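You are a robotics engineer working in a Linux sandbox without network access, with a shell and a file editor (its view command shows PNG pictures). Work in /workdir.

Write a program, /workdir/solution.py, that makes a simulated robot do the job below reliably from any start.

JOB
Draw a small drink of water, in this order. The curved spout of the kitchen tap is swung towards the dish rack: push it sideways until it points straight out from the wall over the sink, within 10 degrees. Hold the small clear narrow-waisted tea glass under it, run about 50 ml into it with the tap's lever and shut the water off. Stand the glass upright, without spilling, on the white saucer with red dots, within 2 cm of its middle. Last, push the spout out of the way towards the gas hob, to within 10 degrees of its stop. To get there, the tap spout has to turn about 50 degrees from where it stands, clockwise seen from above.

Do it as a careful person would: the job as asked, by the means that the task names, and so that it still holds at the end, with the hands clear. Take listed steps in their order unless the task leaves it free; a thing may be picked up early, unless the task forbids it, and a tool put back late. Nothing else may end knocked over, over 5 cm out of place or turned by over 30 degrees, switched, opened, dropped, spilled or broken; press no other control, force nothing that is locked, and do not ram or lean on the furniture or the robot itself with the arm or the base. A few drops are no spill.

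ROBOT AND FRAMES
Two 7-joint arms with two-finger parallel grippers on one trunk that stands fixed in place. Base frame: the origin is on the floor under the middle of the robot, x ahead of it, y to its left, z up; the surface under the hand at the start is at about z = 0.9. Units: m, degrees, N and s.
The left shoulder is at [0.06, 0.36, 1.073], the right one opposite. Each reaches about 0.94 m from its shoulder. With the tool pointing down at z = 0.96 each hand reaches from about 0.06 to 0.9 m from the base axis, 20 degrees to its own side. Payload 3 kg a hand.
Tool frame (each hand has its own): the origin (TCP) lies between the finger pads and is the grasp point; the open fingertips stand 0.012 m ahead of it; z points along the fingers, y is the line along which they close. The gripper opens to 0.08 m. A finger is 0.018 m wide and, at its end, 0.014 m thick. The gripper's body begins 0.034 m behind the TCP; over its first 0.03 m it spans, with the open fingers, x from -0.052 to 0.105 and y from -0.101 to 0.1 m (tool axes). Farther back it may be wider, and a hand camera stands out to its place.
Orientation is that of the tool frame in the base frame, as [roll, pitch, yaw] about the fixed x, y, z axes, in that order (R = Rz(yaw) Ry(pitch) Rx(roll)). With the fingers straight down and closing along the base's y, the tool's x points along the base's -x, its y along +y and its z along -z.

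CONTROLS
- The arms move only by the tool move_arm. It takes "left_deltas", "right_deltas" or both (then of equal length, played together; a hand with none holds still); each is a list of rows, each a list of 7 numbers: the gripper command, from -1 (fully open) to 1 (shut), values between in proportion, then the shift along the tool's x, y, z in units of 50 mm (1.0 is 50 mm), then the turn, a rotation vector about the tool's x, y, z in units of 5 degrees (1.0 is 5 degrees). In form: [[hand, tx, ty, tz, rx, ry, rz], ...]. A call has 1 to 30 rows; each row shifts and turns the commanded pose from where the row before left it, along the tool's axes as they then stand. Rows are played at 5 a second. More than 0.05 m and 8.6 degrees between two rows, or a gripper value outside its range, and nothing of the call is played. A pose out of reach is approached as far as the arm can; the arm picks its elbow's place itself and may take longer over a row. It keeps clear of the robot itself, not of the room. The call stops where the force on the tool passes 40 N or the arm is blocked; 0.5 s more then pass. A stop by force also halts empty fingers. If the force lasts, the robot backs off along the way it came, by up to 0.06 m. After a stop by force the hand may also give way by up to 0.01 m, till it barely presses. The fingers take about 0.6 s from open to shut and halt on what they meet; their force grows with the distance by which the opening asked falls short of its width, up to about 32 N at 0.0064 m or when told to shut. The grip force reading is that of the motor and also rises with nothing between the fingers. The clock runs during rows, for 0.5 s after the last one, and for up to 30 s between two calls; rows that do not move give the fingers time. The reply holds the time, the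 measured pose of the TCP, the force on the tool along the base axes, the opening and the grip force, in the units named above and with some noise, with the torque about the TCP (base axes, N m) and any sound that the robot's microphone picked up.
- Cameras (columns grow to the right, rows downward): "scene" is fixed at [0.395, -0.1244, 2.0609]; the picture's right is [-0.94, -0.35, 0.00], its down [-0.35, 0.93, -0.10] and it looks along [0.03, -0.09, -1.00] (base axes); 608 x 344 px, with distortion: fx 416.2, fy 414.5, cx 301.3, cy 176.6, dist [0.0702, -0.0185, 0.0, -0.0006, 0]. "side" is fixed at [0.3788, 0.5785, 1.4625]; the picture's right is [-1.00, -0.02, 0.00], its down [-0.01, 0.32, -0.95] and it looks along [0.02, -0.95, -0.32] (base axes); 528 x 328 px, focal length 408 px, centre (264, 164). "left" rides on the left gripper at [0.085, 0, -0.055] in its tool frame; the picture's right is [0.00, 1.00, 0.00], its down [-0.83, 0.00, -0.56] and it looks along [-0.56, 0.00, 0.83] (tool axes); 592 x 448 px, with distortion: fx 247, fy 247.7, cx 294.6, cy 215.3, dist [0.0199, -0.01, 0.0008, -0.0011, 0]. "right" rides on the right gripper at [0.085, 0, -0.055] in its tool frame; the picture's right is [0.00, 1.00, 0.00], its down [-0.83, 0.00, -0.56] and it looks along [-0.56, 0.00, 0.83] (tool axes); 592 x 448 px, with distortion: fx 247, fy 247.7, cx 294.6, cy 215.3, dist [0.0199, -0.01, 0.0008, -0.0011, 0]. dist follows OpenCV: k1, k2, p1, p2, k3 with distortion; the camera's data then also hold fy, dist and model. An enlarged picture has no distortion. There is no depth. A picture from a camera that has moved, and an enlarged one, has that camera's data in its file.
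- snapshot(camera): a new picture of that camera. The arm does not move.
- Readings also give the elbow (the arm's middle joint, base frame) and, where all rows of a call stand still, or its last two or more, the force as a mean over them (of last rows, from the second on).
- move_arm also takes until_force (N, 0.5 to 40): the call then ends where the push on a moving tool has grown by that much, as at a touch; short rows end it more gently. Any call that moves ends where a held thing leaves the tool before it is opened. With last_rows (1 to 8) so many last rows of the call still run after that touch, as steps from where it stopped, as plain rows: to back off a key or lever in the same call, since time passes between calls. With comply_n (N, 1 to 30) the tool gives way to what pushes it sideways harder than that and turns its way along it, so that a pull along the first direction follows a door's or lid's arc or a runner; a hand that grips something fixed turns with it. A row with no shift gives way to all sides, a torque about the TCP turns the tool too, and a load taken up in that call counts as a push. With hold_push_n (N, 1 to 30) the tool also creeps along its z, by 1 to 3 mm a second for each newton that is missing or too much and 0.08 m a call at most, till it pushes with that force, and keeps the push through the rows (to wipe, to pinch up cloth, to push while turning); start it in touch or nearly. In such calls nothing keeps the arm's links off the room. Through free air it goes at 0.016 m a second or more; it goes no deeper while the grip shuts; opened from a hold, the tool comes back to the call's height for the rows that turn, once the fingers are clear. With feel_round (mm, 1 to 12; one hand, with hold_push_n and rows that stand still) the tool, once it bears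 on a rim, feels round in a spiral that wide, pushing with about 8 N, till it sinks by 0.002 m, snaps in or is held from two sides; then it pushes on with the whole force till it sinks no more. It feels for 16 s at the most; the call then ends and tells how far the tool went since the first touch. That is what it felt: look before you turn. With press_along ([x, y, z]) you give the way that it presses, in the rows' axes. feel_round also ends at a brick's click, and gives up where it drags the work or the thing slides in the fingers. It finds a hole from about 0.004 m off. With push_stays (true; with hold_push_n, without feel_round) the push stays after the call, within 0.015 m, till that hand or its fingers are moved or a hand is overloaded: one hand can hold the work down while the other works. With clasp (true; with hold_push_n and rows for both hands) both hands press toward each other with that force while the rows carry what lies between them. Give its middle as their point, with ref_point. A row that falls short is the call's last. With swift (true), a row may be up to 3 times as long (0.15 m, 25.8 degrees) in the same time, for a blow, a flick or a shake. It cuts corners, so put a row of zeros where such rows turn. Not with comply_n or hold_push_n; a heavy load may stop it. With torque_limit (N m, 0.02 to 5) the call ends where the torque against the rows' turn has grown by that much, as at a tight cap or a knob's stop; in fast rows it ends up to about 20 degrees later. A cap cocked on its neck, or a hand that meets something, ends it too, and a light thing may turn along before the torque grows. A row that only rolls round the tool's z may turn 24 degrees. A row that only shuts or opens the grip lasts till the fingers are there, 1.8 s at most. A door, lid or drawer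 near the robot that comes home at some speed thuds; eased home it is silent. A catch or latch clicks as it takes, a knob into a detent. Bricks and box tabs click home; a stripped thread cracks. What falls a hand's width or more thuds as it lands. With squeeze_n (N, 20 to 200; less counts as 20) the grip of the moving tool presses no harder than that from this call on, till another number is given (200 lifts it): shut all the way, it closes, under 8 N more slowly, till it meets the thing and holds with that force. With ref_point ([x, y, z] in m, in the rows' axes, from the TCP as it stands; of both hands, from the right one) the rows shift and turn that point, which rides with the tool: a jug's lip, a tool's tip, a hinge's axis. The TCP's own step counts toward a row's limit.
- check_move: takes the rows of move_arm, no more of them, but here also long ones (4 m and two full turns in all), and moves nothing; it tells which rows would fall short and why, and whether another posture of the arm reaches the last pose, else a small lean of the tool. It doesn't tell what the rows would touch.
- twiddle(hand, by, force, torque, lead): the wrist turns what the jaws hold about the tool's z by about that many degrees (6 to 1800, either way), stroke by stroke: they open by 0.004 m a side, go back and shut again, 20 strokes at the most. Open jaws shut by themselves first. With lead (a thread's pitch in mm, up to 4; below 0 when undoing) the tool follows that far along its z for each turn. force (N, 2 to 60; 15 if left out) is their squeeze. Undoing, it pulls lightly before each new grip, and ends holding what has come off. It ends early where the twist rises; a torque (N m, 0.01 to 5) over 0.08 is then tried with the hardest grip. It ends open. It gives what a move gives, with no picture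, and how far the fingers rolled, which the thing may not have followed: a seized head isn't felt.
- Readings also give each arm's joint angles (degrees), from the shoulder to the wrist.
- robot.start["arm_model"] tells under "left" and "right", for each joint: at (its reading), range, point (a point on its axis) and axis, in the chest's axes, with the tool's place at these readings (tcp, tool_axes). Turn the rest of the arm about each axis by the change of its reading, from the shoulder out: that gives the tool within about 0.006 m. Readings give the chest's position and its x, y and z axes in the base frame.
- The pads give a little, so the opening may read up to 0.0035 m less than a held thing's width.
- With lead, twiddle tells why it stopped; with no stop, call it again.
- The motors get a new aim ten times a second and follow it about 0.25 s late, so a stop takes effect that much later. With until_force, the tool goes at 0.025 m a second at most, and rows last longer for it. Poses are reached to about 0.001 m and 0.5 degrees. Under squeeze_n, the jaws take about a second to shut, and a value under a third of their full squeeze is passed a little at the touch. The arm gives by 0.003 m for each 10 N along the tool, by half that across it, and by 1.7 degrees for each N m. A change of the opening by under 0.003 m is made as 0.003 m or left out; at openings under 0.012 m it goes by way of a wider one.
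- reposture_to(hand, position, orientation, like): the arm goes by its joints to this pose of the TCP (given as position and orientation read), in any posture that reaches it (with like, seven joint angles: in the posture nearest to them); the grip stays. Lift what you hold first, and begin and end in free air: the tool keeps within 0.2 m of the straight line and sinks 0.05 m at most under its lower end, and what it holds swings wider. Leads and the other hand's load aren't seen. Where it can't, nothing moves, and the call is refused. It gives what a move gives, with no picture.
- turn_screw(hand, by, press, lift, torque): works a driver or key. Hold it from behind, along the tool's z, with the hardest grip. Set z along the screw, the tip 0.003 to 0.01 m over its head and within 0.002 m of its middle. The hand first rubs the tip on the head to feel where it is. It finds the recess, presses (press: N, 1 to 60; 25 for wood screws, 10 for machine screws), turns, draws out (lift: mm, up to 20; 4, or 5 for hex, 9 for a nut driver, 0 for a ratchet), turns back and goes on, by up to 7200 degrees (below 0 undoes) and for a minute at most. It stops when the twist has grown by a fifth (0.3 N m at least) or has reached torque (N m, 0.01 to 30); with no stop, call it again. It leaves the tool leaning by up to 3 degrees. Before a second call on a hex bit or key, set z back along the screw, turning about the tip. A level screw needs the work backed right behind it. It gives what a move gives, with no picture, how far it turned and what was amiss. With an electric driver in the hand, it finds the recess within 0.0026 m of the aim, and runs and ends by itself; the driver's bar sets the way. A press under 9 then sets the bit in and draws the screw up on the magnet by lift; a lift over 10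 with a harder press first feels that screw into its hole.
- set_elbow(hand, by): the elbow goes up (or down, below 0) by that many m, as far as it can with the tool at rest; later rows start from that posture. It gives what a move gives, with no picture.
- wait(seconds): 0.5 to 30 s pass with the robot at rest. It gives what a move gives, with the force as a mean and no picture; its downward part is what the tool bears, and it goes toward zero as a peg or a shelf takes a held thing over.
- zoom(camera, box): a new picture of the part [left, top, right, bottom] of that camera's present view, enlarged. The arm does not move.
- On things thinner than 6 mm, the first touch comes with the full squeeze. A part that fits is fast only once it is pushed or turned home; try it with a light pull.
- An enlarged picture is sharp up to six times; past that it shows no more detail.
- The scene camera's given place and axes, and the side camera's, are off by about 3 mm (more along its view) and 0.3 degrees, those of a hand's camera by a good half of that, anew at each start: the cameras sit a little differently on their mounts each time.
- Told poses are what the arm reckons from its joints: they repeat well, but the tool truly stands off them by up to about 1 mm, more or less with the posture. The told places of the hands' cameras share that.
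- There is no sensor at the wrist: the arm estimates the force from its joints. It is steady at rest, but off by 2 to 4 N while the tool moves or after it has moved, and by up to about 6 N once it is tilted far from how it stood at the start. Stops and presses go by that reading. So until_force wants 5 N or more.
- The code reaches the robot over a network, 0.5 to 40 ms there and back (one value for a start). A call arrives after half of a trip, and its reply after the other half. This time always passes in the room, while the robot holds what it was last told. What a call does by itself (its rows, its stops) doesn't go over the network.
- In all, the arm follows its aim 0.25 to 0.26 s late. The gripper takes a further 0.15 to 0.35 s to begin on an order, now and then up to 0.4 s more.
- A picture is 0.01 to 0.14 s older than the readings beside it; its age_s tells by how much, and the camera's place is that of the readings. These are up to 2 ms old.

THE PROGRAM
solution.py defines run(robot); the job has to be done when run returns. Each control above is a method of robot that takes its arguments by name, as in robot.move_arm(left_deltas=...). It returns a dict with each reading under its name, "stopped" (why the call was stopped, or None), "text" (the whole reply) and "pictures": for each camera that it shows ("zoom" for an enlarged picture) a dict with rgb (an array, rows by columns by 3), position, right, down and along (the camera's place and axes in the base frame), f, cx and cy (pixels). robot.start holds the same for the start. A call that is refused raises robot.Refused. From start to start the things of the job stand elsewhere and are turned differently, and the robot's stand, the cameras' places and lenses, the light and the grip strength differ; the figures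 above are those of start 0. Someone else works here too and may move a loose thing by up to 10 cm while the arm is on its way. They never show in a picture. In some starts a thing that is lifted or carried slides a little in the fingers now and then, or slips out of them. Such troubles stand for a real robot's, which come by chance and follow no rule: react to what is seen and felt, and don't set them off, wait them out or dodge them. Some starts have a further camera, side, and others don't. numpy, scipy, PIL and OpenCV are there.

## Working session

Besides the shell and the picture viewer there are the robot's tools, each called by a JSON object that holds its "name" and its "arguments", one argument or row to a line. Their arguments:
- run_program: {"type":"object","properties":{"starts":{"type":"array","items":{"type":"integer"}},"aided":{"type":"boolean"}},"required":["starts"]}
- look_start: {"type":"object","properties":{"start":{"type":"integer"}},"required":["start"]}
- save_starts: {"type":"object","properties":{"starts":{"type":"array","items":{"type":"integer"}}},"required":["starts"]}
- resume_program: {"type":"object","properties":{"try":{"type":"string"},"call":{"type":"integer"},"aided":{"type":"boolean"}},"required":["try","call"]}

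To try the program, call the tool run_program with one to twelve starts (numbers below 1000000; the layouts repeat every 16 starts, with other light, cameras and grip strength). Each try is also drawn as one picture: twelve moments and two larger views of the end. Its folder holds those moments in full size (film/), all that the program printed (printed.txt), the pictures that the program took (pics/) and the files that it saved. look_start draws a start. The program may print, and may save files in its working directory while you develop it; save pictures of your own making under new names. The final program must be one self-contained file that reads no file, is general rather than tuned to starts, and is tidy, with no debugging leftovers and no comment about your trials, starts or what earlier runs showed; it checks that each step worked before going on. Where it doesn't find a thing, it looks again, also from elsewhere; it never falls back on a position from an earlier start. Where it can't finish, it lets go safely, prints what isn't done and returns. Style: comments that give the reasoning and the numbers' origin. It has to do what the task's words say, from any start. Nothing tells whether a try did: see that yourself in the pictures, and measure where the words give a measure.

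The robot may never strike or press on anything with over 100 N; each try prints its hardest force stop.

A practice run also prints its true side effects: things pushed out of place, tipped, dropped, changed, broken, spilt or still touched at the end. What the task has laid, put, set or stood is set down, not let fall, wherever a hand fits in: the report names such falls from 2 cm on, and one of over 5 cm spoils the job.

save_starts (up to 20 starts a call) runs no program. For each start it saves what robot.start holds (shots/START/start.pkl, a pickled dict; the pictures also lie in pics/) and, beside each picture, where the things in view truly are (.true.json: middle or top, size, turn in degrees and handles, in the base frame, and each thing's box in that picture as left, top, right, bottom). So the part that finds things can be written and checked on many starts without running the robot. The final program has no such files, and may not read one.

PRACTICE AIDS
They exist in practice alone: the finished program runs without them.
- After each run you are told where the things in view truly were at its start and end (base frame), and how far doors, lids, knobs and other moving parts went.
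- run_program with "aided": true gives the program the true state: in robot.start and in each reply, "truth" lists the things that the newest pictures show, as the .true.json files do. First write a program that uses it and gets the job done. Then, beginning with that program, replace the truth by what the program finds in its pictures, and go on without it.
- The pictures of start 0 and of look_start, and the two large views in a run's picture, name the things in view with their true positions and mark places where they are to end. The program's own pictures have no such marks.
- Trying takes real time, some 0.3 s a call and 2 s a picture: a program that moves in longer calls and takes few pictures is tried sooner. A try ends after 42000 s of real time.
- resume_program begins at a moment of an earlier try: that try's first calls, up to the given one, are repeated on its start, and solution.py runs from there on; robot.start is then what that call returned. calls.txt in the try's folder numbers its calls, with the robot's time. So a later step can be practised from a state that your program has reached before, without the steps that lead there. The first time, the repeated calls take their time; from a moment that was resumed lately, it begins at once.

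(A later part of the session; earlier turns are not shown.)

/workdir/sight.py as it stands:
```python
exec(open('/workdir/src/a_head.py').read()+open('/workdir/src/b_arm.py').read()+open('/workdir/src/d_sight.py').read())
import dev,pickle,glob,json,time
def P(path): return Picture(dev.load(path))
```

View /workdir/v/m.png

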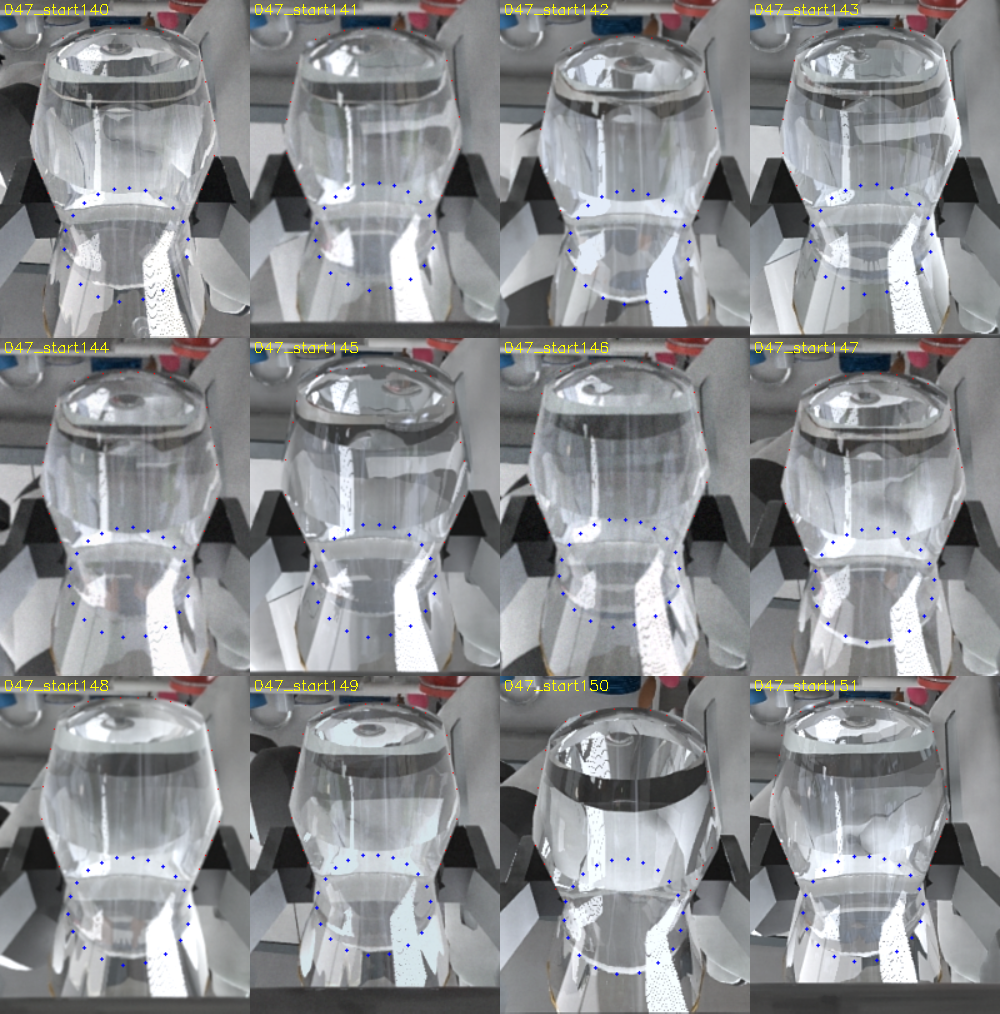

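View /workdir/runs/047_start147/film.png

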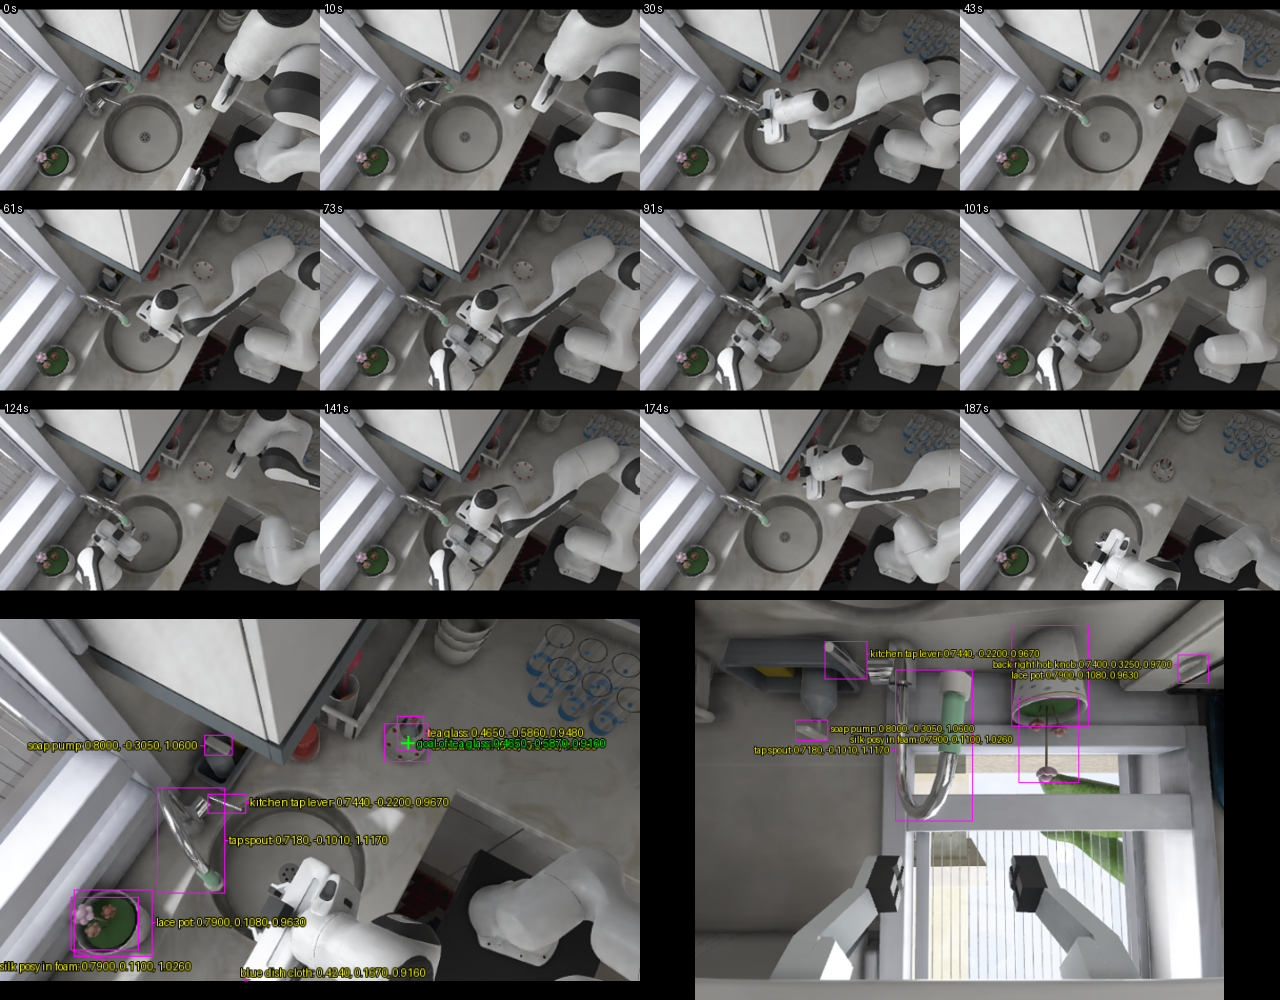

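{"name": "run_program", "arguments": {
  "starts": [152,153,154,155,31337,48611,70207,250001,512346,777781]
}}

```text
start 152: the program ran to its end; ended at 195 s after 157 calls; force stops 0; side effects: none; picture: runs/048_start152/film.png
truly, at the start (base frame, m): tap spout middle [0.688, -0.273, 1.117], turned to 50.0 degrees (shut -35.0, open 50.0); tea glass middle [0.329, -0.559, 0.943], turned -7.0 degrees; tea saucer middle [0.37, -0.413, 0.908], turned 91.0 degrees; glass wall cupboard door middle [0.528, -0.421, 1.754], turned to 0.0 degrees (shut 0.0, open 92.0)
truly, at the end (base frame, m): tap spout middle [0.668, -0.151, 1.117], turned to -30.8 degrees (shut -35.0, open 50.0); tea glass middle [0.372, -0.416, 0.948], turned 53.0 degrees; tea saucer middle [0.37, -0.413, 0.908], turned 91.0 degrees; blue dish cloth middle [0.374, 0.117, 0.916], its own corners [[0.287, 0.147, 0.901], [0.335, 0.047, 0.902], [0.454, 0.029, 0.901], [0.414, 0.229, 0.924]], 51% lying open; back left hob knob middle [0.52, 0.275, 0.97], turned to 0.0 degrees (shut 0.0, open 160.0); front right hob knob middle [0.605, 0.275, 0.97], turned to 0.0 degrees (shut 0.0, open 160.0); silk posy in foam middle [0.74, 0.06, 1.026], turned -90.0 degrees; lace pot middle [0.74, 0.058, 0.963], turned -90.0 degrees; back right hob knob middle [0.69, 0.275, 0.97], turned to 0.0 degrees (shut 0.0, open 160.0); kitchen tap lever middle [0.694, -0.27, 0.967], turned to -0.0 degrees (shut 0.0, open 48.0); steel soup pot lid middle [0.455, 0.455, 1.089], turned -90.0 degrees; steel soup pot middle [0.455, 0.455, 1.027], turned -90.0 degrees; soap pump middle [0.75, -0.355, 1.06], slid to -0.0 (shut 0.0, open 0.014)
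truly, parts that move: tap spout turns from -35 (shut) to 50 (open) degrees: 50 at the start, -30.8 to 50 on the way, -30.8 at the end; glass wall cupboard door turns from 0 (shut) to 92 (open) degrees: 0 at the start, 0 to 0 on the way, 0 at the end; hob spark button slides from 0 (shut) to 3 (open) mm: -0 at the start, -0 to -0 on the way, -0 at the end; front left hob knob turns from 0 (shut) to 160 (open) degrees: 0 at the start, 0 to 0 on the way, 0 at the end; back left hob knob turns from 0 (shut) to 160 (open) degrees: 0 at the start, 0 to 0 on the way, 0 at the end; front right hob knob turns from 0 (shut) to 160 (open) degrees: 0 at the start, 0 to 0 on the way, 0 at the end; back right hob knob turns from 0 (shut) to 160 (open) degrees: 0 at the start, 0 to 0 on the way, 0 at the end; hob drawer slides from 0 (shut) to 379 (open) mm: 0 at the start, 0 to 0 on the way, 0 at the end

start 153: the program ran to its end; ended at 196 s after 148 calls; force stops 0; side effects: none; picture: runs/048_start153/film.png
truly, at the start (base frame, m): tap spout middle [0.638, -0.274, 1.117], turned to 50.0 degrees (shut -35.0, open 50.0); tea glass middle [0.475, -0.467, 0.943], turned 73.0 degrees; tea saucer middle [0.332, -0.635, 0.908], turned 101.0 degrees; blue dish cloth middle [0.324, 0.117, 0.916], its own corners [[0.237, 0.147, 0.901], [0.285, 0.047, 0.902], [0.404, 0.029, 0.901], [0.364, 0.229, 0.924]], 51% lying open; serving spoon middle [0.53, -0.621, 1.005], turned 119.0 degrees; silk posy in foam middle [0.69, 0.06, 1.026], turned -90.0 degrees
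truly, at the end (base frame, m): tap spout middle [0.618, -0.15, 1.117], turned to -31.7 degrees (shut -35.0, open 50.0); tea glass middle [0.33, -0.639, 0.948], turned 162.0 degrees; tea saucer middle [0.332, -0.635, 0.908], turned 101.0 degrees; silk posy in foam middle [0.69, 0.06, 1.026], turned -90.0 degrees; lace pot middle [0.69, 0.058, 0.963], turned -90.0 degrees; back right hob knob middle [0.64, 0.275, 0.97], turned to 0.0 degrees (shut 0.0, open 160.0); kitchen tap lever middle [0.644, -0.271, 0.967], turned to -0.0 degrees (shut 0.0, open 48.0); soap pump middle [0.7, -0.355, 1.06], slid to -0.0 (shut 0.0, open 0.014); hob drawer middle [0.426, 0.279, 0.764], slid to 0.0 (shut 0.0, open 0.379)
truly, parts that move: tap spout turns from -35 (shut) to 50 (open) degrees: 50 at the start, -31.7 to 50 on the way, -31.7 at the end; front left hob knob turns from 0 (shut) to 160 (open) degrees: 0 at the start, 0 to 0 on the way, 0 at the end; hob spark button slides from 0 (shut) to 3 (open) mm: -0 at the start, -0 to -0 on the way, -0 at the end; back left hob knob turns from 0 (shut) to 160 (open) degrees: 0 at the start, 0 to 0 on the way, 0 at the end; front right hob knob turns from 0 (shut) to 160 (open) degrees: 0 at the start, 0 to 0 on the way, 0 at the end; back right hob knob turns from 0 (shut) to 160 (open) degrees: 0 at the start, 0 to 0 on the way, 0 at the end; hob drawer slides from 0 (shut) to 379 (open) mm: 0 at the start, 0 to 0 on the way, 0 at the end; soap pump slides from 0 (shut) to 14 (open) mm: -0 at the start, -0 to -0 on the way, -0 at the end

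start 154: the program ran to its end; ended at 189 s after 142 calls; force stops 0; side effects: none; picture: runs/048_start154/film.png
truly, at the start (base frame, m): tap spout middle [0.688, -0.224, 1.117], turned to 50.0 degrees (shut -35.0, open 50.0); tea glass middle [0.365, -0.659, 0.943], turned -133.0 degrees; tea saucer middle [0.49, -0.473, 0.908], turned -90.0 degrees; glass wall cupboard door middle [0.528, -0.371, 1.754], turned to 0.0 degrees (shut 0.0, open 92.0); serving spoon middle [0.58, -0.571, 1.005], turned 119.0 degrees; serving spoon middle [0.623, -0.574, 1.009], turned 34.0 degrees; serving spoon middle [0.601, -0.606, 1.003], turned -82.0 degrees; corner wall cupboard door middle [0.528, -0.662, 1.754], turned to 0.0 degrees (shut 0.0, open 92.0)
truly, at the end (base frame, m): tap spout middle [0.668, -0.1, 1.117], turned to -31.6 degrees (shut -35.0, open 50.0); tea glass middle [0.489, -0.472, 0.948], turned -164.0 degrees; tea saucer middle [0.49, -0.473, 0.908], turned -90.0 degrees; blue dish cloth middle [0.374, 0.167, 0.916], its own corners [[0.287, 0.197, 0.901], [0.335, 0.097, 0.902], [0.454, 0.079, 0.901], [0.414, 0.279, 0.924]], 51% lying open; silk posy in foam middle [0.74, 0.11, 1.026], turned -90.0 degrees; lace pot middle [0.74, 0.108, 0.963], turned -90.0 degrees; back right hob knob middle [0.69, 0.325, 0.97], turned to 0.0 degrees (shut 0.0, open 160.0); kitchen tap lever middle [0.694, -0.221, 0.967], turned to -0.0 degrees (shut 0.0, open 48.0); soap pump middle [0.75, -0.305, 1.06], slid to -0.0 (shut 0.0, open 0.014)
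truly, parts that move: tap spout turns from -35 (shut) to 50 (open) degrees: 50 at the start, -31.6 to 50 on the way, -31.6 at the end; glass wall cupboard door turns from 0 (shut) to 92 (open) degrees: 0 at the start, 0 to 0 on the way, 0 at the end; corner wall cupboard door turns from 0 (shut) to 92 (open) degrees: 0 at the start, 0 to 0 on the way, 0 at the end; front left hob knob turns from 0 (shut) to 160 (open) degrees: 0 at the start, 0 to 0 on the way, 0 at the end; hob spark button slides from 0 (shut) to 3 (open) mm: -0 at the start, -0 to -0 on the way, -0 at the end; back left hob knob turns from 0 (shut) to 160 (open) degrees: 0 at the start, 0 to 0 on the way, 0 at the end; front right hob knob turns from 0 (shut) to 160 (open) degrees: 0 at the start, 0 to 0 on the way, 0 at the end; back right hob knob turns from 0 (shut) to 160 (open) degrees: 0 at the start, 0 to 0 on the way, 0 at the end

start 155: the program ran to its end; ended at 202 s after 153 calls; force stops 0; side effects: none; picture: runs/048_start155/film.png
truly, at the start (base frame, m): tap spout middle [0.638, -0.224, 1.117], turned to 50.0 degrees (shut -35.0, open 50.0); tea glass middle [0.29, -0.704, 0.943], turned 71.0 degrees; tea saucer middle [0.376, -0.46, 0.908], turned -67.0 degrees; glass wall cupboard door middle [0.478, -0.371, 1.754], turned to 0.0 degrees (shut 0.0, open 92.0)
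truly, at the end (base frame, m): tap spout middle [0.618, -0.101, 1.117], turned to -30.9 degrees (shut -35.0, open 50.0); tea glass middle [0.378, -0.459, 0.948], turned 33.0 degrees; tea saucer middle [0.376, -0.46, 0.908], turned -67.0 degrees; silk posy in foam middle [0.69, 0.11, 1.026], turned -90.0 degrees; lace pot middle [0.69, 0.108, 0.963], turned -90.0 degrees; back right hob knob middle [0.64, 0.325, 0.97], turned to 0.0 degrees (shut 0.0, open 160.0); kitchen tap lever middle [0.644, -0.221, 0.968], turned to 0.0 degrees (shut 0.0, open 48.0); soap pump middle [0.7, -0.305, 1.06], slid to -0.0 (shut 0.0, open 0.014)
truly, parts that move: tap spout turns from -35 (shut) to 50 (open) degrees: 50 at the start, -30.9 to 50 on the way, -30.9 at the end; glass wall cupboard door turns from 0 (shut) to 92 (open) degrees: 0 at the start, 0 to 0 on the way, 0 at the end; hob spark button slides from 0 (shut) to 3 (open) mm: -0 at the start, -0 to -0 on the way, -0 at the end; front left hob knob turns from 0 (shut) to 160 (open) degrees: 0 at the start, 0 to 0 on the way, 0 at the end; back left hob knob turns from 0 (shut) to 160 (open) degrees: 0 at the start, 0 to 0 on the way, 0 at the end; front right hob knob turns from 0 (shut) to 160 (open) degrees: 0 at the start, 0 to 0 on the way, 0 at the end; back right hob knob turns from 0 (shut) to 160 (open) degrees: 0 at the start, 0 to 0 on the way, 0 at the end; kitchen tap lever turns from 0 (shut) to 48 (open) degrees: -0 at the start, -0 to 3.7 on the way, 0 at the end

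start 31337: the program ran to its end; ended at 198 s after 152 calls; force stops 0; side effects: none; picture: runs/048_start31337/film.png
truly, at the start (base frame, m): tap spout middle [0.638, -0.274, 1.117], turned to 50.0 degrees (shut -35.0, open 50.0); tea glass middle [0.475, -0.467, 0.943], turned 73.0 degrees; tea saucer middle [0.332, -0.635, 0.908], turned 101.0 degrees; glass wall cupboard door middle [0.478, -0.421, 1.754], turned to 0.0 degrees (shut 0.0, open 92.0)
truly, at the end (base frame, m): tap spout middle [0.619, -0.149, 1.117], turned to -32.3 degrees (shut -35.0, open 50.0); tea glass middle [0.331, -0.637, 0.948], turned 169.0 degrees; tea saucer middle [0.332, -0.635, 0.908], turned 101.0 degrees; silk posy in foam middle [0.69, 0.06, 1.026], turned -90.0 degrees; lace pot middle [0.69, 0.058, 0.963], turned -90.0 degrees; back right hob knob middle [0.64, 0.275, 0.97], turned to 0.0 degrees (shut 0.0, open 160.0); kitchen tap lever middle [0.644, -0.271, 0.967], turned to -0.0 degrees (shut 0.0, open 48.0); soap pump middle [0.7, -0.355, 1.06], slid to -0.0 (shut 0.0, open 0.014)
truly, parts that move: tap spout turns from -35 (shut) to 50 (open) degrees: 50 at the start, -32.3 to 50 on the way, -32.3 at the end; glass wall cupboard door turns from 0 (shut) to 92 (open) degrees: 0 at the start, 0 to 0 on the way, 0 at the end; front left hob knob turns from 0 (shut) to 160 (open) degrees: 0 at the start, 0 to 0 on the way, 0 at the end; hob spark button slides from 0 (shut) to 3 (open) mm: -0 at the start, -0 to -0 on the way, -0 at the end; back left hob knob turns from 0 (shut) to 160 (open) degrees: 0 at the start, 0 to 0 on the way, 0 at the end; front right hob knob turns from 0 (shut) to 160 (open) degrees: 0 at the start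, 0 to 0 on the way, 0 at the end; back right hob knob turns from 0 (shut) to 160 (open) degrees: 0 at the start, 0 to 0 on the way, 0 at the end; soap pump slides from 0 (shut) to 14 (open) mm: -0 at the start, -0 to -0 on the way, -0 at the end

start 48611: the program ran to its end; ended at 188 s after 144 calls; force stops 0; side effects: none; picture: runs/048_start48611/film.png
truly, at the start (base frame, m): tap spout middle [0.738, -0.223, 1.117], turned to 50.0 degrees (shut -35.0, open 50.0); tea glass middle [0.402, -0.417, 0.943], turned 165.0 degrees; tea saucer middle [0.463, -0.586, 0.908], turned 158.0 degrees; glass wall cupboard door middle [0.578, -0.371, 1.754], turned to 0.0 degrees (shut 0.0, open 92.0)
truly, at the end (base frame, m): tap spout middle [0.719, -0.099, 1.117], turned to -31.8 degrees (shut -35.0, open 50.0); tea glass middle [0.463, -0.586, 0.948], turned 133.0 degrees; tea saucer middle [0.463, -0.586, 0.908], turned 159.0 degrees; blue dish cloth middle [0.424, 0.167, 0.916], its own corners [[0.337, 0.197, 0.901], [0.385, 0.097, 0.902], [0.504, 0.079, 0.901], [0.464, 0.279, 0.924]], 51% lying open; back left hob knob middle [0.57, 0.325, 0.97], turned to 0.0 degrees (shut 0.0, open 160.0); front right hob knob middle [0.655, 0.325, 0.97], turned to 0.0 degrees (shut 0.0, open 160.0); silk posy in foam middle [0.79, 0.11, 1.026], turned -90.0 degrees; lace pot middle [0.79, 0.108, 0.963], turned -90.0 degrees; back right hob knob middle [0.74, 0.325, 0.97], turned to 0.0 degrees (shut 0.0, open 160.0); kitchen tap lever middle [0.744, -0.22, 0.967], turned to -0.0 degrees (shut 0.0, open 48.0); steel soup pot lid middle [0.505, 0.505, 1.089], turned -90.0 degrees; steel soup pot middle [0.505, 0.505, 1.027], turned -90.0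 degrees; soap pump middle [0.8, -0.305, 1.06], slid to -0.0 (shut 0.0, open 0.014)
truly, parts that move: tap spout turns from -35 (shut) to 50 (open) degrees: 50 at the start, -31.8 to 50 on the way, -31.8 at the end; glass wall cupboard door turns from 0 (shut) to 92 (open) degrees: 0 at the start, 0 to 0 on the way, 0 at the end; front left hob knob turns from 0 (shut) to 160 (open) degrees: 0 at the start, 0 to 0 on the way, 0 at the end; hob spark button slides from 0 (shut) to 3 (open) mm: -0 at the start, -0 to -0 on the way, -0 at the end; back left hob knob turns from 0 (shut) to 160 (open) degrees: 0 at the start, 0 to 0 on the way, 0 at the end; front right hob knob turns from 0 (shut) to 160 (open) degrees: 0 at the start, 0 to 0 on the way, 0 at the end; back right hob knob turns from 0 (shut) to 160 (open) degrees: 0 at the start, 0 to 0 on the way, 0 at the end; hob drawer slides from 0 (shut) to 379 (open) mm: 0 at the start, 0 to 0 on the way, 0 at the end

start 70207: the program ran to its end; ended at 189 s after 142 calls; force stops 0; side effects: none; picture: runs/048_start70207/film.png
truly, at the start (base frame, m): tap spout middle [0.638, -0.223, 1.117], turned to 50.0 degrees (shut -35.0, open 50.0); tea glass middle [0.202, -0.568, 0.943], turned 64.0 degrees; tea saucer middle [0.386, -0.415, 0.908], turned 126.0 degrees; glass wall cupboard door middle [0.478, -0.371, 1.754], turned to 0.0 degrees (shut 0.0, open 92.0)
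truly, at the end (base frame, m): tap spout middle [0.618, -0.099, 1.117], turned to -31.8 degrees (shut -35.0, open 50.0); tea glass middle [0.387, -0.417, 0.948], turned 63.0 degrees; tea saucer middle [0.386, -0.415, 0.908], turned 126.0 degrees; blue dish cloth middle [0.324, 0.167, 0.916], its own corners [[0.237, 0.197, 0.901], [0.285, 0.097, 0.902], [0.404, 0.079, 0.901], [0.364, 0.279, 0.924]], 51% lying open; front left hob knob middle [0.385, 0.325, 0.97], turned to 0.0 degrees (shut 0.0, open 160.0); silk posy in foam middle [0.69, 0.11, 1.026], turned -90.0 degrees; lace pot middle [0.69, 0.108, 0.963], turned -90.0 degrees; back right hob knob middle [0.64, 0.325, 0.97], turned to 0.0 degrees (shut 0.0, open 160.0); kitchen tap lever middle [0.644, -0.22, 0.967], turned to -0.0 degrees (shut 0.0, open 48.0); steel soup pot lid middle [0.405, 0.505, 1.089], turned -90.0 degrees; steel soup pot middle [0.405, 0.505, 1.027], turned -90.0 degrees; soap pump middle [0.7, -0.305, 1.06], slid to -0.0 (shut 0.0, open 0.014); hob drawer middle [0.426, 0.329, 0.764], slid to 0.0 (shut 0.0, open 0.379)
truly, parts that move: tap spout turns from -35 (shut) to 50 (open) degrees: 50 at the start, -31.8 to 50 on the way, -31.8 at the end; glass wall cupboard door turns from 0 (shut) to 92 (open) degrees: 0 at the start, 0 to 0 on the way, 0 at the end; hob spark button slides from 0 (shut) to 3 (open) mm: -0 at the start, -0 to -0 on the way, -0 at the end; front left hob knob turns from 0 (shut) to 160 (open) degrees: 0 at the start, 0 to 0 on the way, 0 at the end; back left hob knob turns from 0 (shut) to 160 (open) degrees: 0 at the start, 0 to 0 on the way, 0 at the end; front right hob knob turns from 0 (shut) to 160 (open) degrees: 0 at the start, 0 to 0 on the way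, 0 at the end; back right hob knob turns from 0 (shut) to 160 (open) degrees: 0 at the start, 0 to 0 on the way, 0 at the end; hob drawer slides from 0 (shut) to 379 (open) mm: 0 at the start, 0 to 0 on the way, 0 at the end

start 250001: the program ran to its end; ended at 187 s after 141 calls; force stops 0; side effects: none; picture: runs/048_start250001/film.png
truly, at the start (base frame, m): tap spout middle [0.638, -0.224, 1.117], turned to 50.0 degrees (shut -35.0, open 50.0); tea glass middle [0.172, -0.565, 0.943], turned 72.0 degrees; tea saucer middle [0.333, -0.628, 0.908], turned -53.0 degrees; serving spoon middle [0.53, -0.571, 1.005], turned 119.0 degrees; serving spoon middle [0.573, -0.574, 1.009], turned 34.0 degrees; silk posy in foam middle [0.69, 0.11, 1.026], turned -90.0 degrees; serving spoon middle [0.551, -0.606, 1.003], turned -82.0 degrees; glass wall cupboard door middle [0.478, -0.371, 1.754], turned to 0.0 degrees (shut 0.0, open 92.0); lace pot middle [0.69, 0.108, 0.963], turned -90.0 degrees; soap pump middle [0.7, -0.305, 1.06], slid to -0.0 (shut 0.0, open 0.014); jar of pepper paste middle [0.58, -0.45, 0.95], turned -94.0 degrees; kitchen tap lever middle [0.644, -0.221, 0.967], turned to -0.0 degrees (shut 0.0, open 48.0); cutlery cup middle [0.55, -0.585, 0.967], turned -90.0 degrees
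truly, at the end (base frame, m): tap spout middle [0.617, -0.102, 1.117], turned to -30.5 degrees (shut -35.0, open 50.0); tea glass middle [0.332, -0.628, 0.948], turned 42.0 degrees; tea saucer middle [0.333, -0.628, 0.908], turned -53.0 degrees; blue dish cloth middle [0.324, 0.167, 0.916], its own corners [[0.237, 0.197, 0.901], [0.285, 0.097, 0.902], [0.404, 0.079, 0.901], [0.364, 0.279, 0.924]], 51% lying open; hob spark button middle [0.305, 0.325, 0.964], slid to -0.0 (shut 0.0, open 0.003); front right hob knob middle [0.555, 0.325, 0.97], turned to 0.0 degrees (shut 0.0, open 160.0); kitchen tap lever middle [0.644, -0.221, 0.967], turned to -0.0 degrees (shut 0.0, open 48.0); silk posy in foam middle [0.69, 0.11, 1.026], turned -90.0 degrees; lace pot middle [0.69, 0.108, 0.963], turned -90.0 degrees; back right hob knob middle [0.64, 0.325, 0.97], turned to 0.0 degrees (shut 0.0, open 160.0); soap pump middle [0.7, -0.305, 1.06], slid to -0.0 (shut 0.0, open 0.014); steel soup pot lid middle [0.405, 0.505, 1.089], turned -90.0 degrees; steel soup pot middle [0.405, 0.505, 1.027], turned -90.0 degrees; washing-up liquid dispenser middle [0.715, -0.305, 0.968], turned -90.0 degrees
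truly, parts that move: tap spout turns from -35 (shut) to 50 (open) degrees: 50 at the start, -30.5 to 50 on the way, -30.5 at the end; glass wall cupboard door turns from 0 (shut) to 92 (open) degrees: 0 at the start, 0 to 0 on the way, 0 at the end; soap pump slides from 0 (shut) to 14 (open) mm: -0 at the start, -0 to -0 on the way, -0 at the end; kitchen tap lever turns from 0 (shut) to 48 (open) degrees: -0 at the start, -0 to 4.4 on the way, -0 at the end; back left hob knob turns from 0 (shut) to 160 (open) degrees: 0 at the start, 0 to 0 on the way, 0 at the end; front left hob knob turns from 0 (shut) to 160 (open) degrees: 0 at the start, 0 to 0 on the way, 0 at the end; front right hob knob turns from 0 (shut) to 160 (open) degrees: 0 at the start, 0 to 0 on the way, 0 at the end; hob spark button slides from 0 (shut) to 3 (open) mm: -0 at the start, -0 to -0 on the way, -0 at the end

start 512346: the program ran to its end; ended at 184 s after 142 calls; force stops 0; side effects: none; picture: runs/048_start512346/film.png
truly, at the start (base frame, m): tap spout middle [0.688, -0.223, 1.117], turned to 50.0 degrees (shut -35.0, open 50.0); tea glass middle [0.365, -0.659, 0.943], turned -133.0 degrees; tea saucer middle [0.49, -0.473, 0.908], turned -90.0 degrees; serving spoon middle [0.58, -0.571, 1.005], turned 119.0 degrees; serving spoon middle [0.624, -0.574, 1.009], turned 34.0 degrees; serving spoon middle [0.602, -0.606, 1.003], turned -82.0 degrees; glass wall cupboard door middle [0.528, -0.371, 1.754], turned to 0.0 degrees (shut 0.0, open 92.0); blue dish cloth middle [0.374, 0.167, 0.916], its own corners [[0.287, 0.197, 0.901], [0.335, 0.097, 0.902], [0.454, 0.079, 0.901], [0.414, 0.279, 0.924]], 51% lying open
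truly, at the end (base frame, m): tap spout middle [0.669, -0.098, 1.117], turned to -32.6 degrees (shut -35.0, open 50.0); tea glass middle [0.487, -0.469, 0.948], turned -163.0 degrees; tea saucer middle [0.49, -0.473, 0.908], turned -90.0 degrees; blue dish cloth middle [0.374, 0.167, 0.916], its own corners [[0.287, 0.197, 0.901], [0.335, 0.097, 0.902], [0.454, 0.079, 0.901], [0.414, 0.279, 0.924]], 51% lying open; silk posy in foam middle [0.74, 0.11, 1.026], turned -90.0 degrees; lace pot middle [0.74, 0.108, 0.963], turned -90.0 degrees; back right hob knob middle [0.69, 0.325, 0.97], turned to 0.0 degrees (shut 0.0, open 160.0); kitchen tap lever middle [0.694, -0.22, 0.967], turned to -0.0 degrees (shut 0.0, open 48.0); soap pump middle [0.75, -0.305, 1.06], slid to -0.0 (shut 0.0, open 0.014)
truly, parts that move: tap spout turns from -35 (shut) to 50 (open) degrees: 50 at the start, -32.6 to 50 on the way, -32.6 at the end; glass wall cupboard door turns from 0 (shut) to 92 (open) degrees: 0 at the start, 0 to 0 on the way, 0 at the end; front left hob knob turns from 0 (shut) to 160 (open) degrees: 0 at the start, 0 to 0 on the way, 0 at the end; hob spark button slides from 0 (shut) to 3 (open) mm: -0 at the start, -0 to -0 on the way, -0 at the end; back left hob knob turns from 0 (shut) to 160 (open) degrees: 0 at the start, 0 to 0 on the way, 0 at the end; front right hob knob turns from 0 (shut) to 160 (open) degrees: 0 at the start, 0 to 0 on the way, 0 at the end; kitchen tap lever turns from 0 (shut) to 48 (open) degrees: -0 at the start, -0 to 4.1 on the way, -0 at the end; back right hob knob turns from 0 (shut) to 160 (open) degrees: 0 at the start, 0 to 0 on the way, 0 at the end

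start 777781: the program ran to its end; ended at 193 s after 150 calls; force stops 0; side effects: none; picture: runs/048_start777781/film.png
truly, at the start (base frame, m): tap spout middle [0.688, -0.174, 1.117], turned to 50.0 degrees (shut -35.0, open 50.0); tea glass middle [0.413, -0.634, 0.943], turned 53.0 degrees; tea saucer middle [0.303, -0.569, 0.908], turned -92.0 degrees; glass wall cupboard door middle [0.528, -0.321, 1.754], turned to 0.0 degrees (shut 0.0, open 92.0); corner wall cupboard door middle [0.528, -0.612, 1.754], turned to 0.0 degrees (shut 0.0, open 92.0); serving spoon middle [0.58, -0.521, 1.005], turned 119.0 degrees
truly, at the end (base frame, m): tap spout middle [0.669, -0.049, 1.117], turned to -32.3 degrees (shut -35.0, open 50.0); tea glass middle [0.304, -0.568, 0.948], turned 142.0 degrees; tea saucer middle [0.303, -0.569, 0.908], turned -92.0 degrees; blue dish cloth middle [0.374, 0.217, 0.916], its own corners [[0.287, 0.247, 0.901], [0.335, 0.147, 0.902], [0.454, 0.129, 0.901], [0.414, 0.329, 0.924]], 51% lying open; back left hob knob middle [0.52, 0.375, 0.97], turned to 0.0 degrees (shut 0.0, open 160.0); front right hob knob middle [0.605, 0.375, 0.97], turned to 0.0 degrees (shut 0.0, open 160.0); kitchen tap lever middle [0.694, -0.171, 0.967], turned to -0.0 degrees (shut 0.0, open 48.0); steel soup pot lid middle [0.455, 0.555, 1.089], turned -90.0 degrees; silk posy in foam middle [0.74, 0.16, 1.026], turned -90.0 degrees; steel soup pot middle [0.455, 0.555, 1.027], turned -90.0 degrees; lace pot middle [0.74, 0.158, 0.963], turned -90.0 degrees; back right hob knob middle [0.69, 0.375, 0.97], turned to 0.0 degrees (shut 0.0, open 160.0); soap pump middle [0.75, -0.255, 1.06], slid to -0.0 (shut 0.0, open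 0.014)
truly, parts that move: tap spout turns from -35 (shut) to 50 (open) degrees: 50 at the start, -32.3 to 50 on the way, -32.3 at the end; glass wall cupboard door turns from 0 (shut) to 92 (open) degrees: 0 at the start, 0 to 0 on the way, 0 at the end; corner wall cupboard door turns from 0 (shut) to 92 (open) degrees: 0 at the start, 0 to 0 on the way, 0 at the end; front left hob knob turns from 0 (shut) to 160 (open) degrees: 0 at the start, 0 to 0 on the way, 0 at the end; hob spark button slides from 0 (shut) to 3 (open) mm: -0 at the start, -0 to -0 on the way, -0 at the end; back left hob knob turns from 0 (shut) to 160 (open) degrees: 0 at the start, 0 to 0 on the way, 0 at the end; front right hob knob turns from 0 (shut) to 160 (open) degrees: 0 at the start, 0 to 0 on the way, 0 at the end; back right hob knob turns from 0 (shut) to 160 (open) degrees: 0 at the start, 0 to 0 on the way, 0 at the end
```

```bash
cd /workdir && cat runs/048_start*/printed.txt | head; python3 t65.py 'runs/048*' 2>&1 | tail -12; md5sum solution.py final_v3.py runs/047_start140/solution.py runs/048_start777781/solution.py; head -5 runs/048_start152/calls.txt | cut -c1-200; grep -il "thud\|leant\|left the tool" runs/047*/calls.txt runs/048*/calls.txt
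```

```text
048_start152 ml by change 47 by edge 47 spout 0.4 
048_start153 ml by change 48 by edge 47 spout 0.8 
048_start154 ml by change 49 by edge 49 spout -0.8 
048_start155 ml by change 49 by edge 48 spout -0.4 
048_start250001 ml by change 36 by edge 46 spout -0.2 
048_start31337 ml by change 50 by edge 49 spout 0.1 
048_start48611 ml by change 50 by edge 50 spout 0.8 
048_start512346 ml by change 48 by edge 49 spout 0.8 
048_start70207 ml by change 36 by edge 51 spout -1.6 
048_start777781 ml by change 49 by edge 48 spout -1.0 
a84f4c2df8d6b9038e9e23c7f1e6840a  solution.py
a84f4c2df8d6b9038e9e23c7f1e6840a  final_v3.py
a84f4c2df8d6b9038e9e23c7f1e6840a  runs/047_start140/solution.py
a84f4c2df8d6b9038e9e23c7f1e6840a  runs/048_start777781/solution.py
1 1.8 s move_arm
2 3.5 s reposture_to
3 5.2 s reposture_to
4 6.8 s reposture_to
5 8.5 s reposture_to
```

View /workdir/v/m.png

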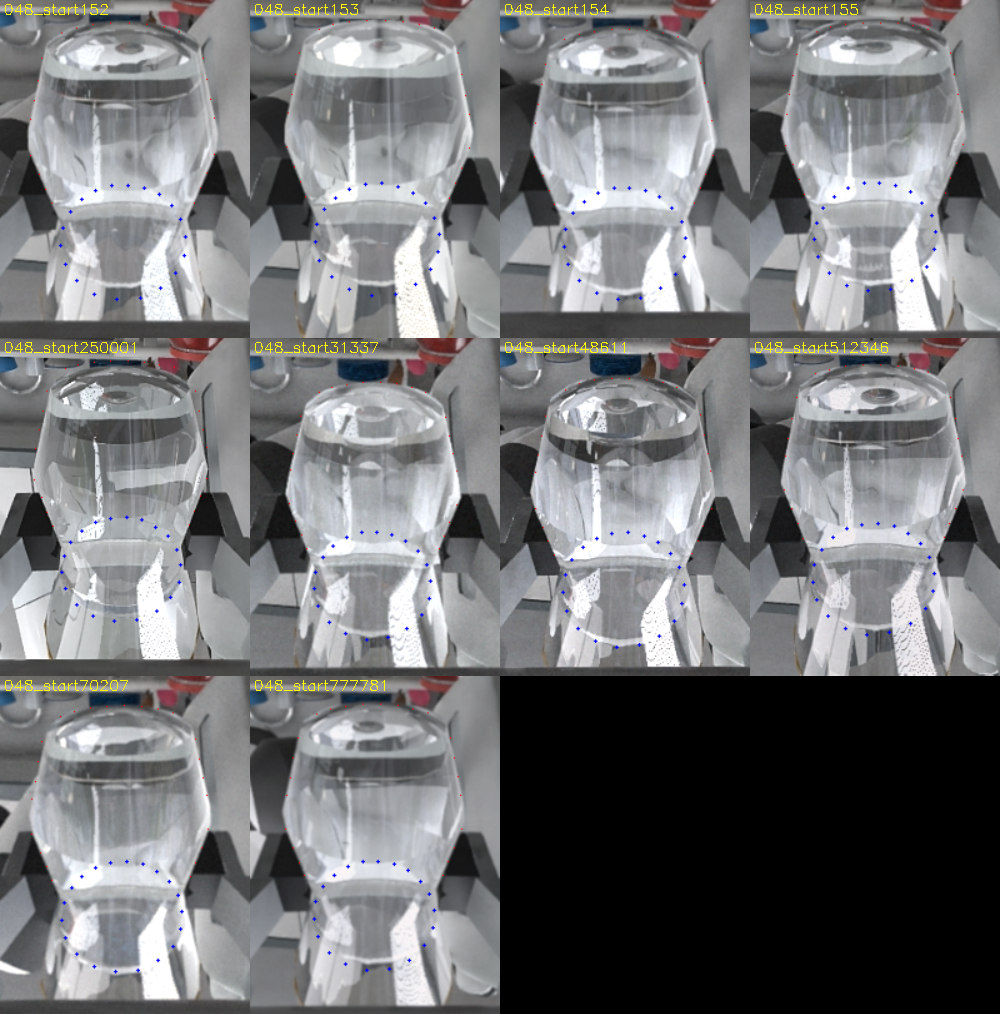

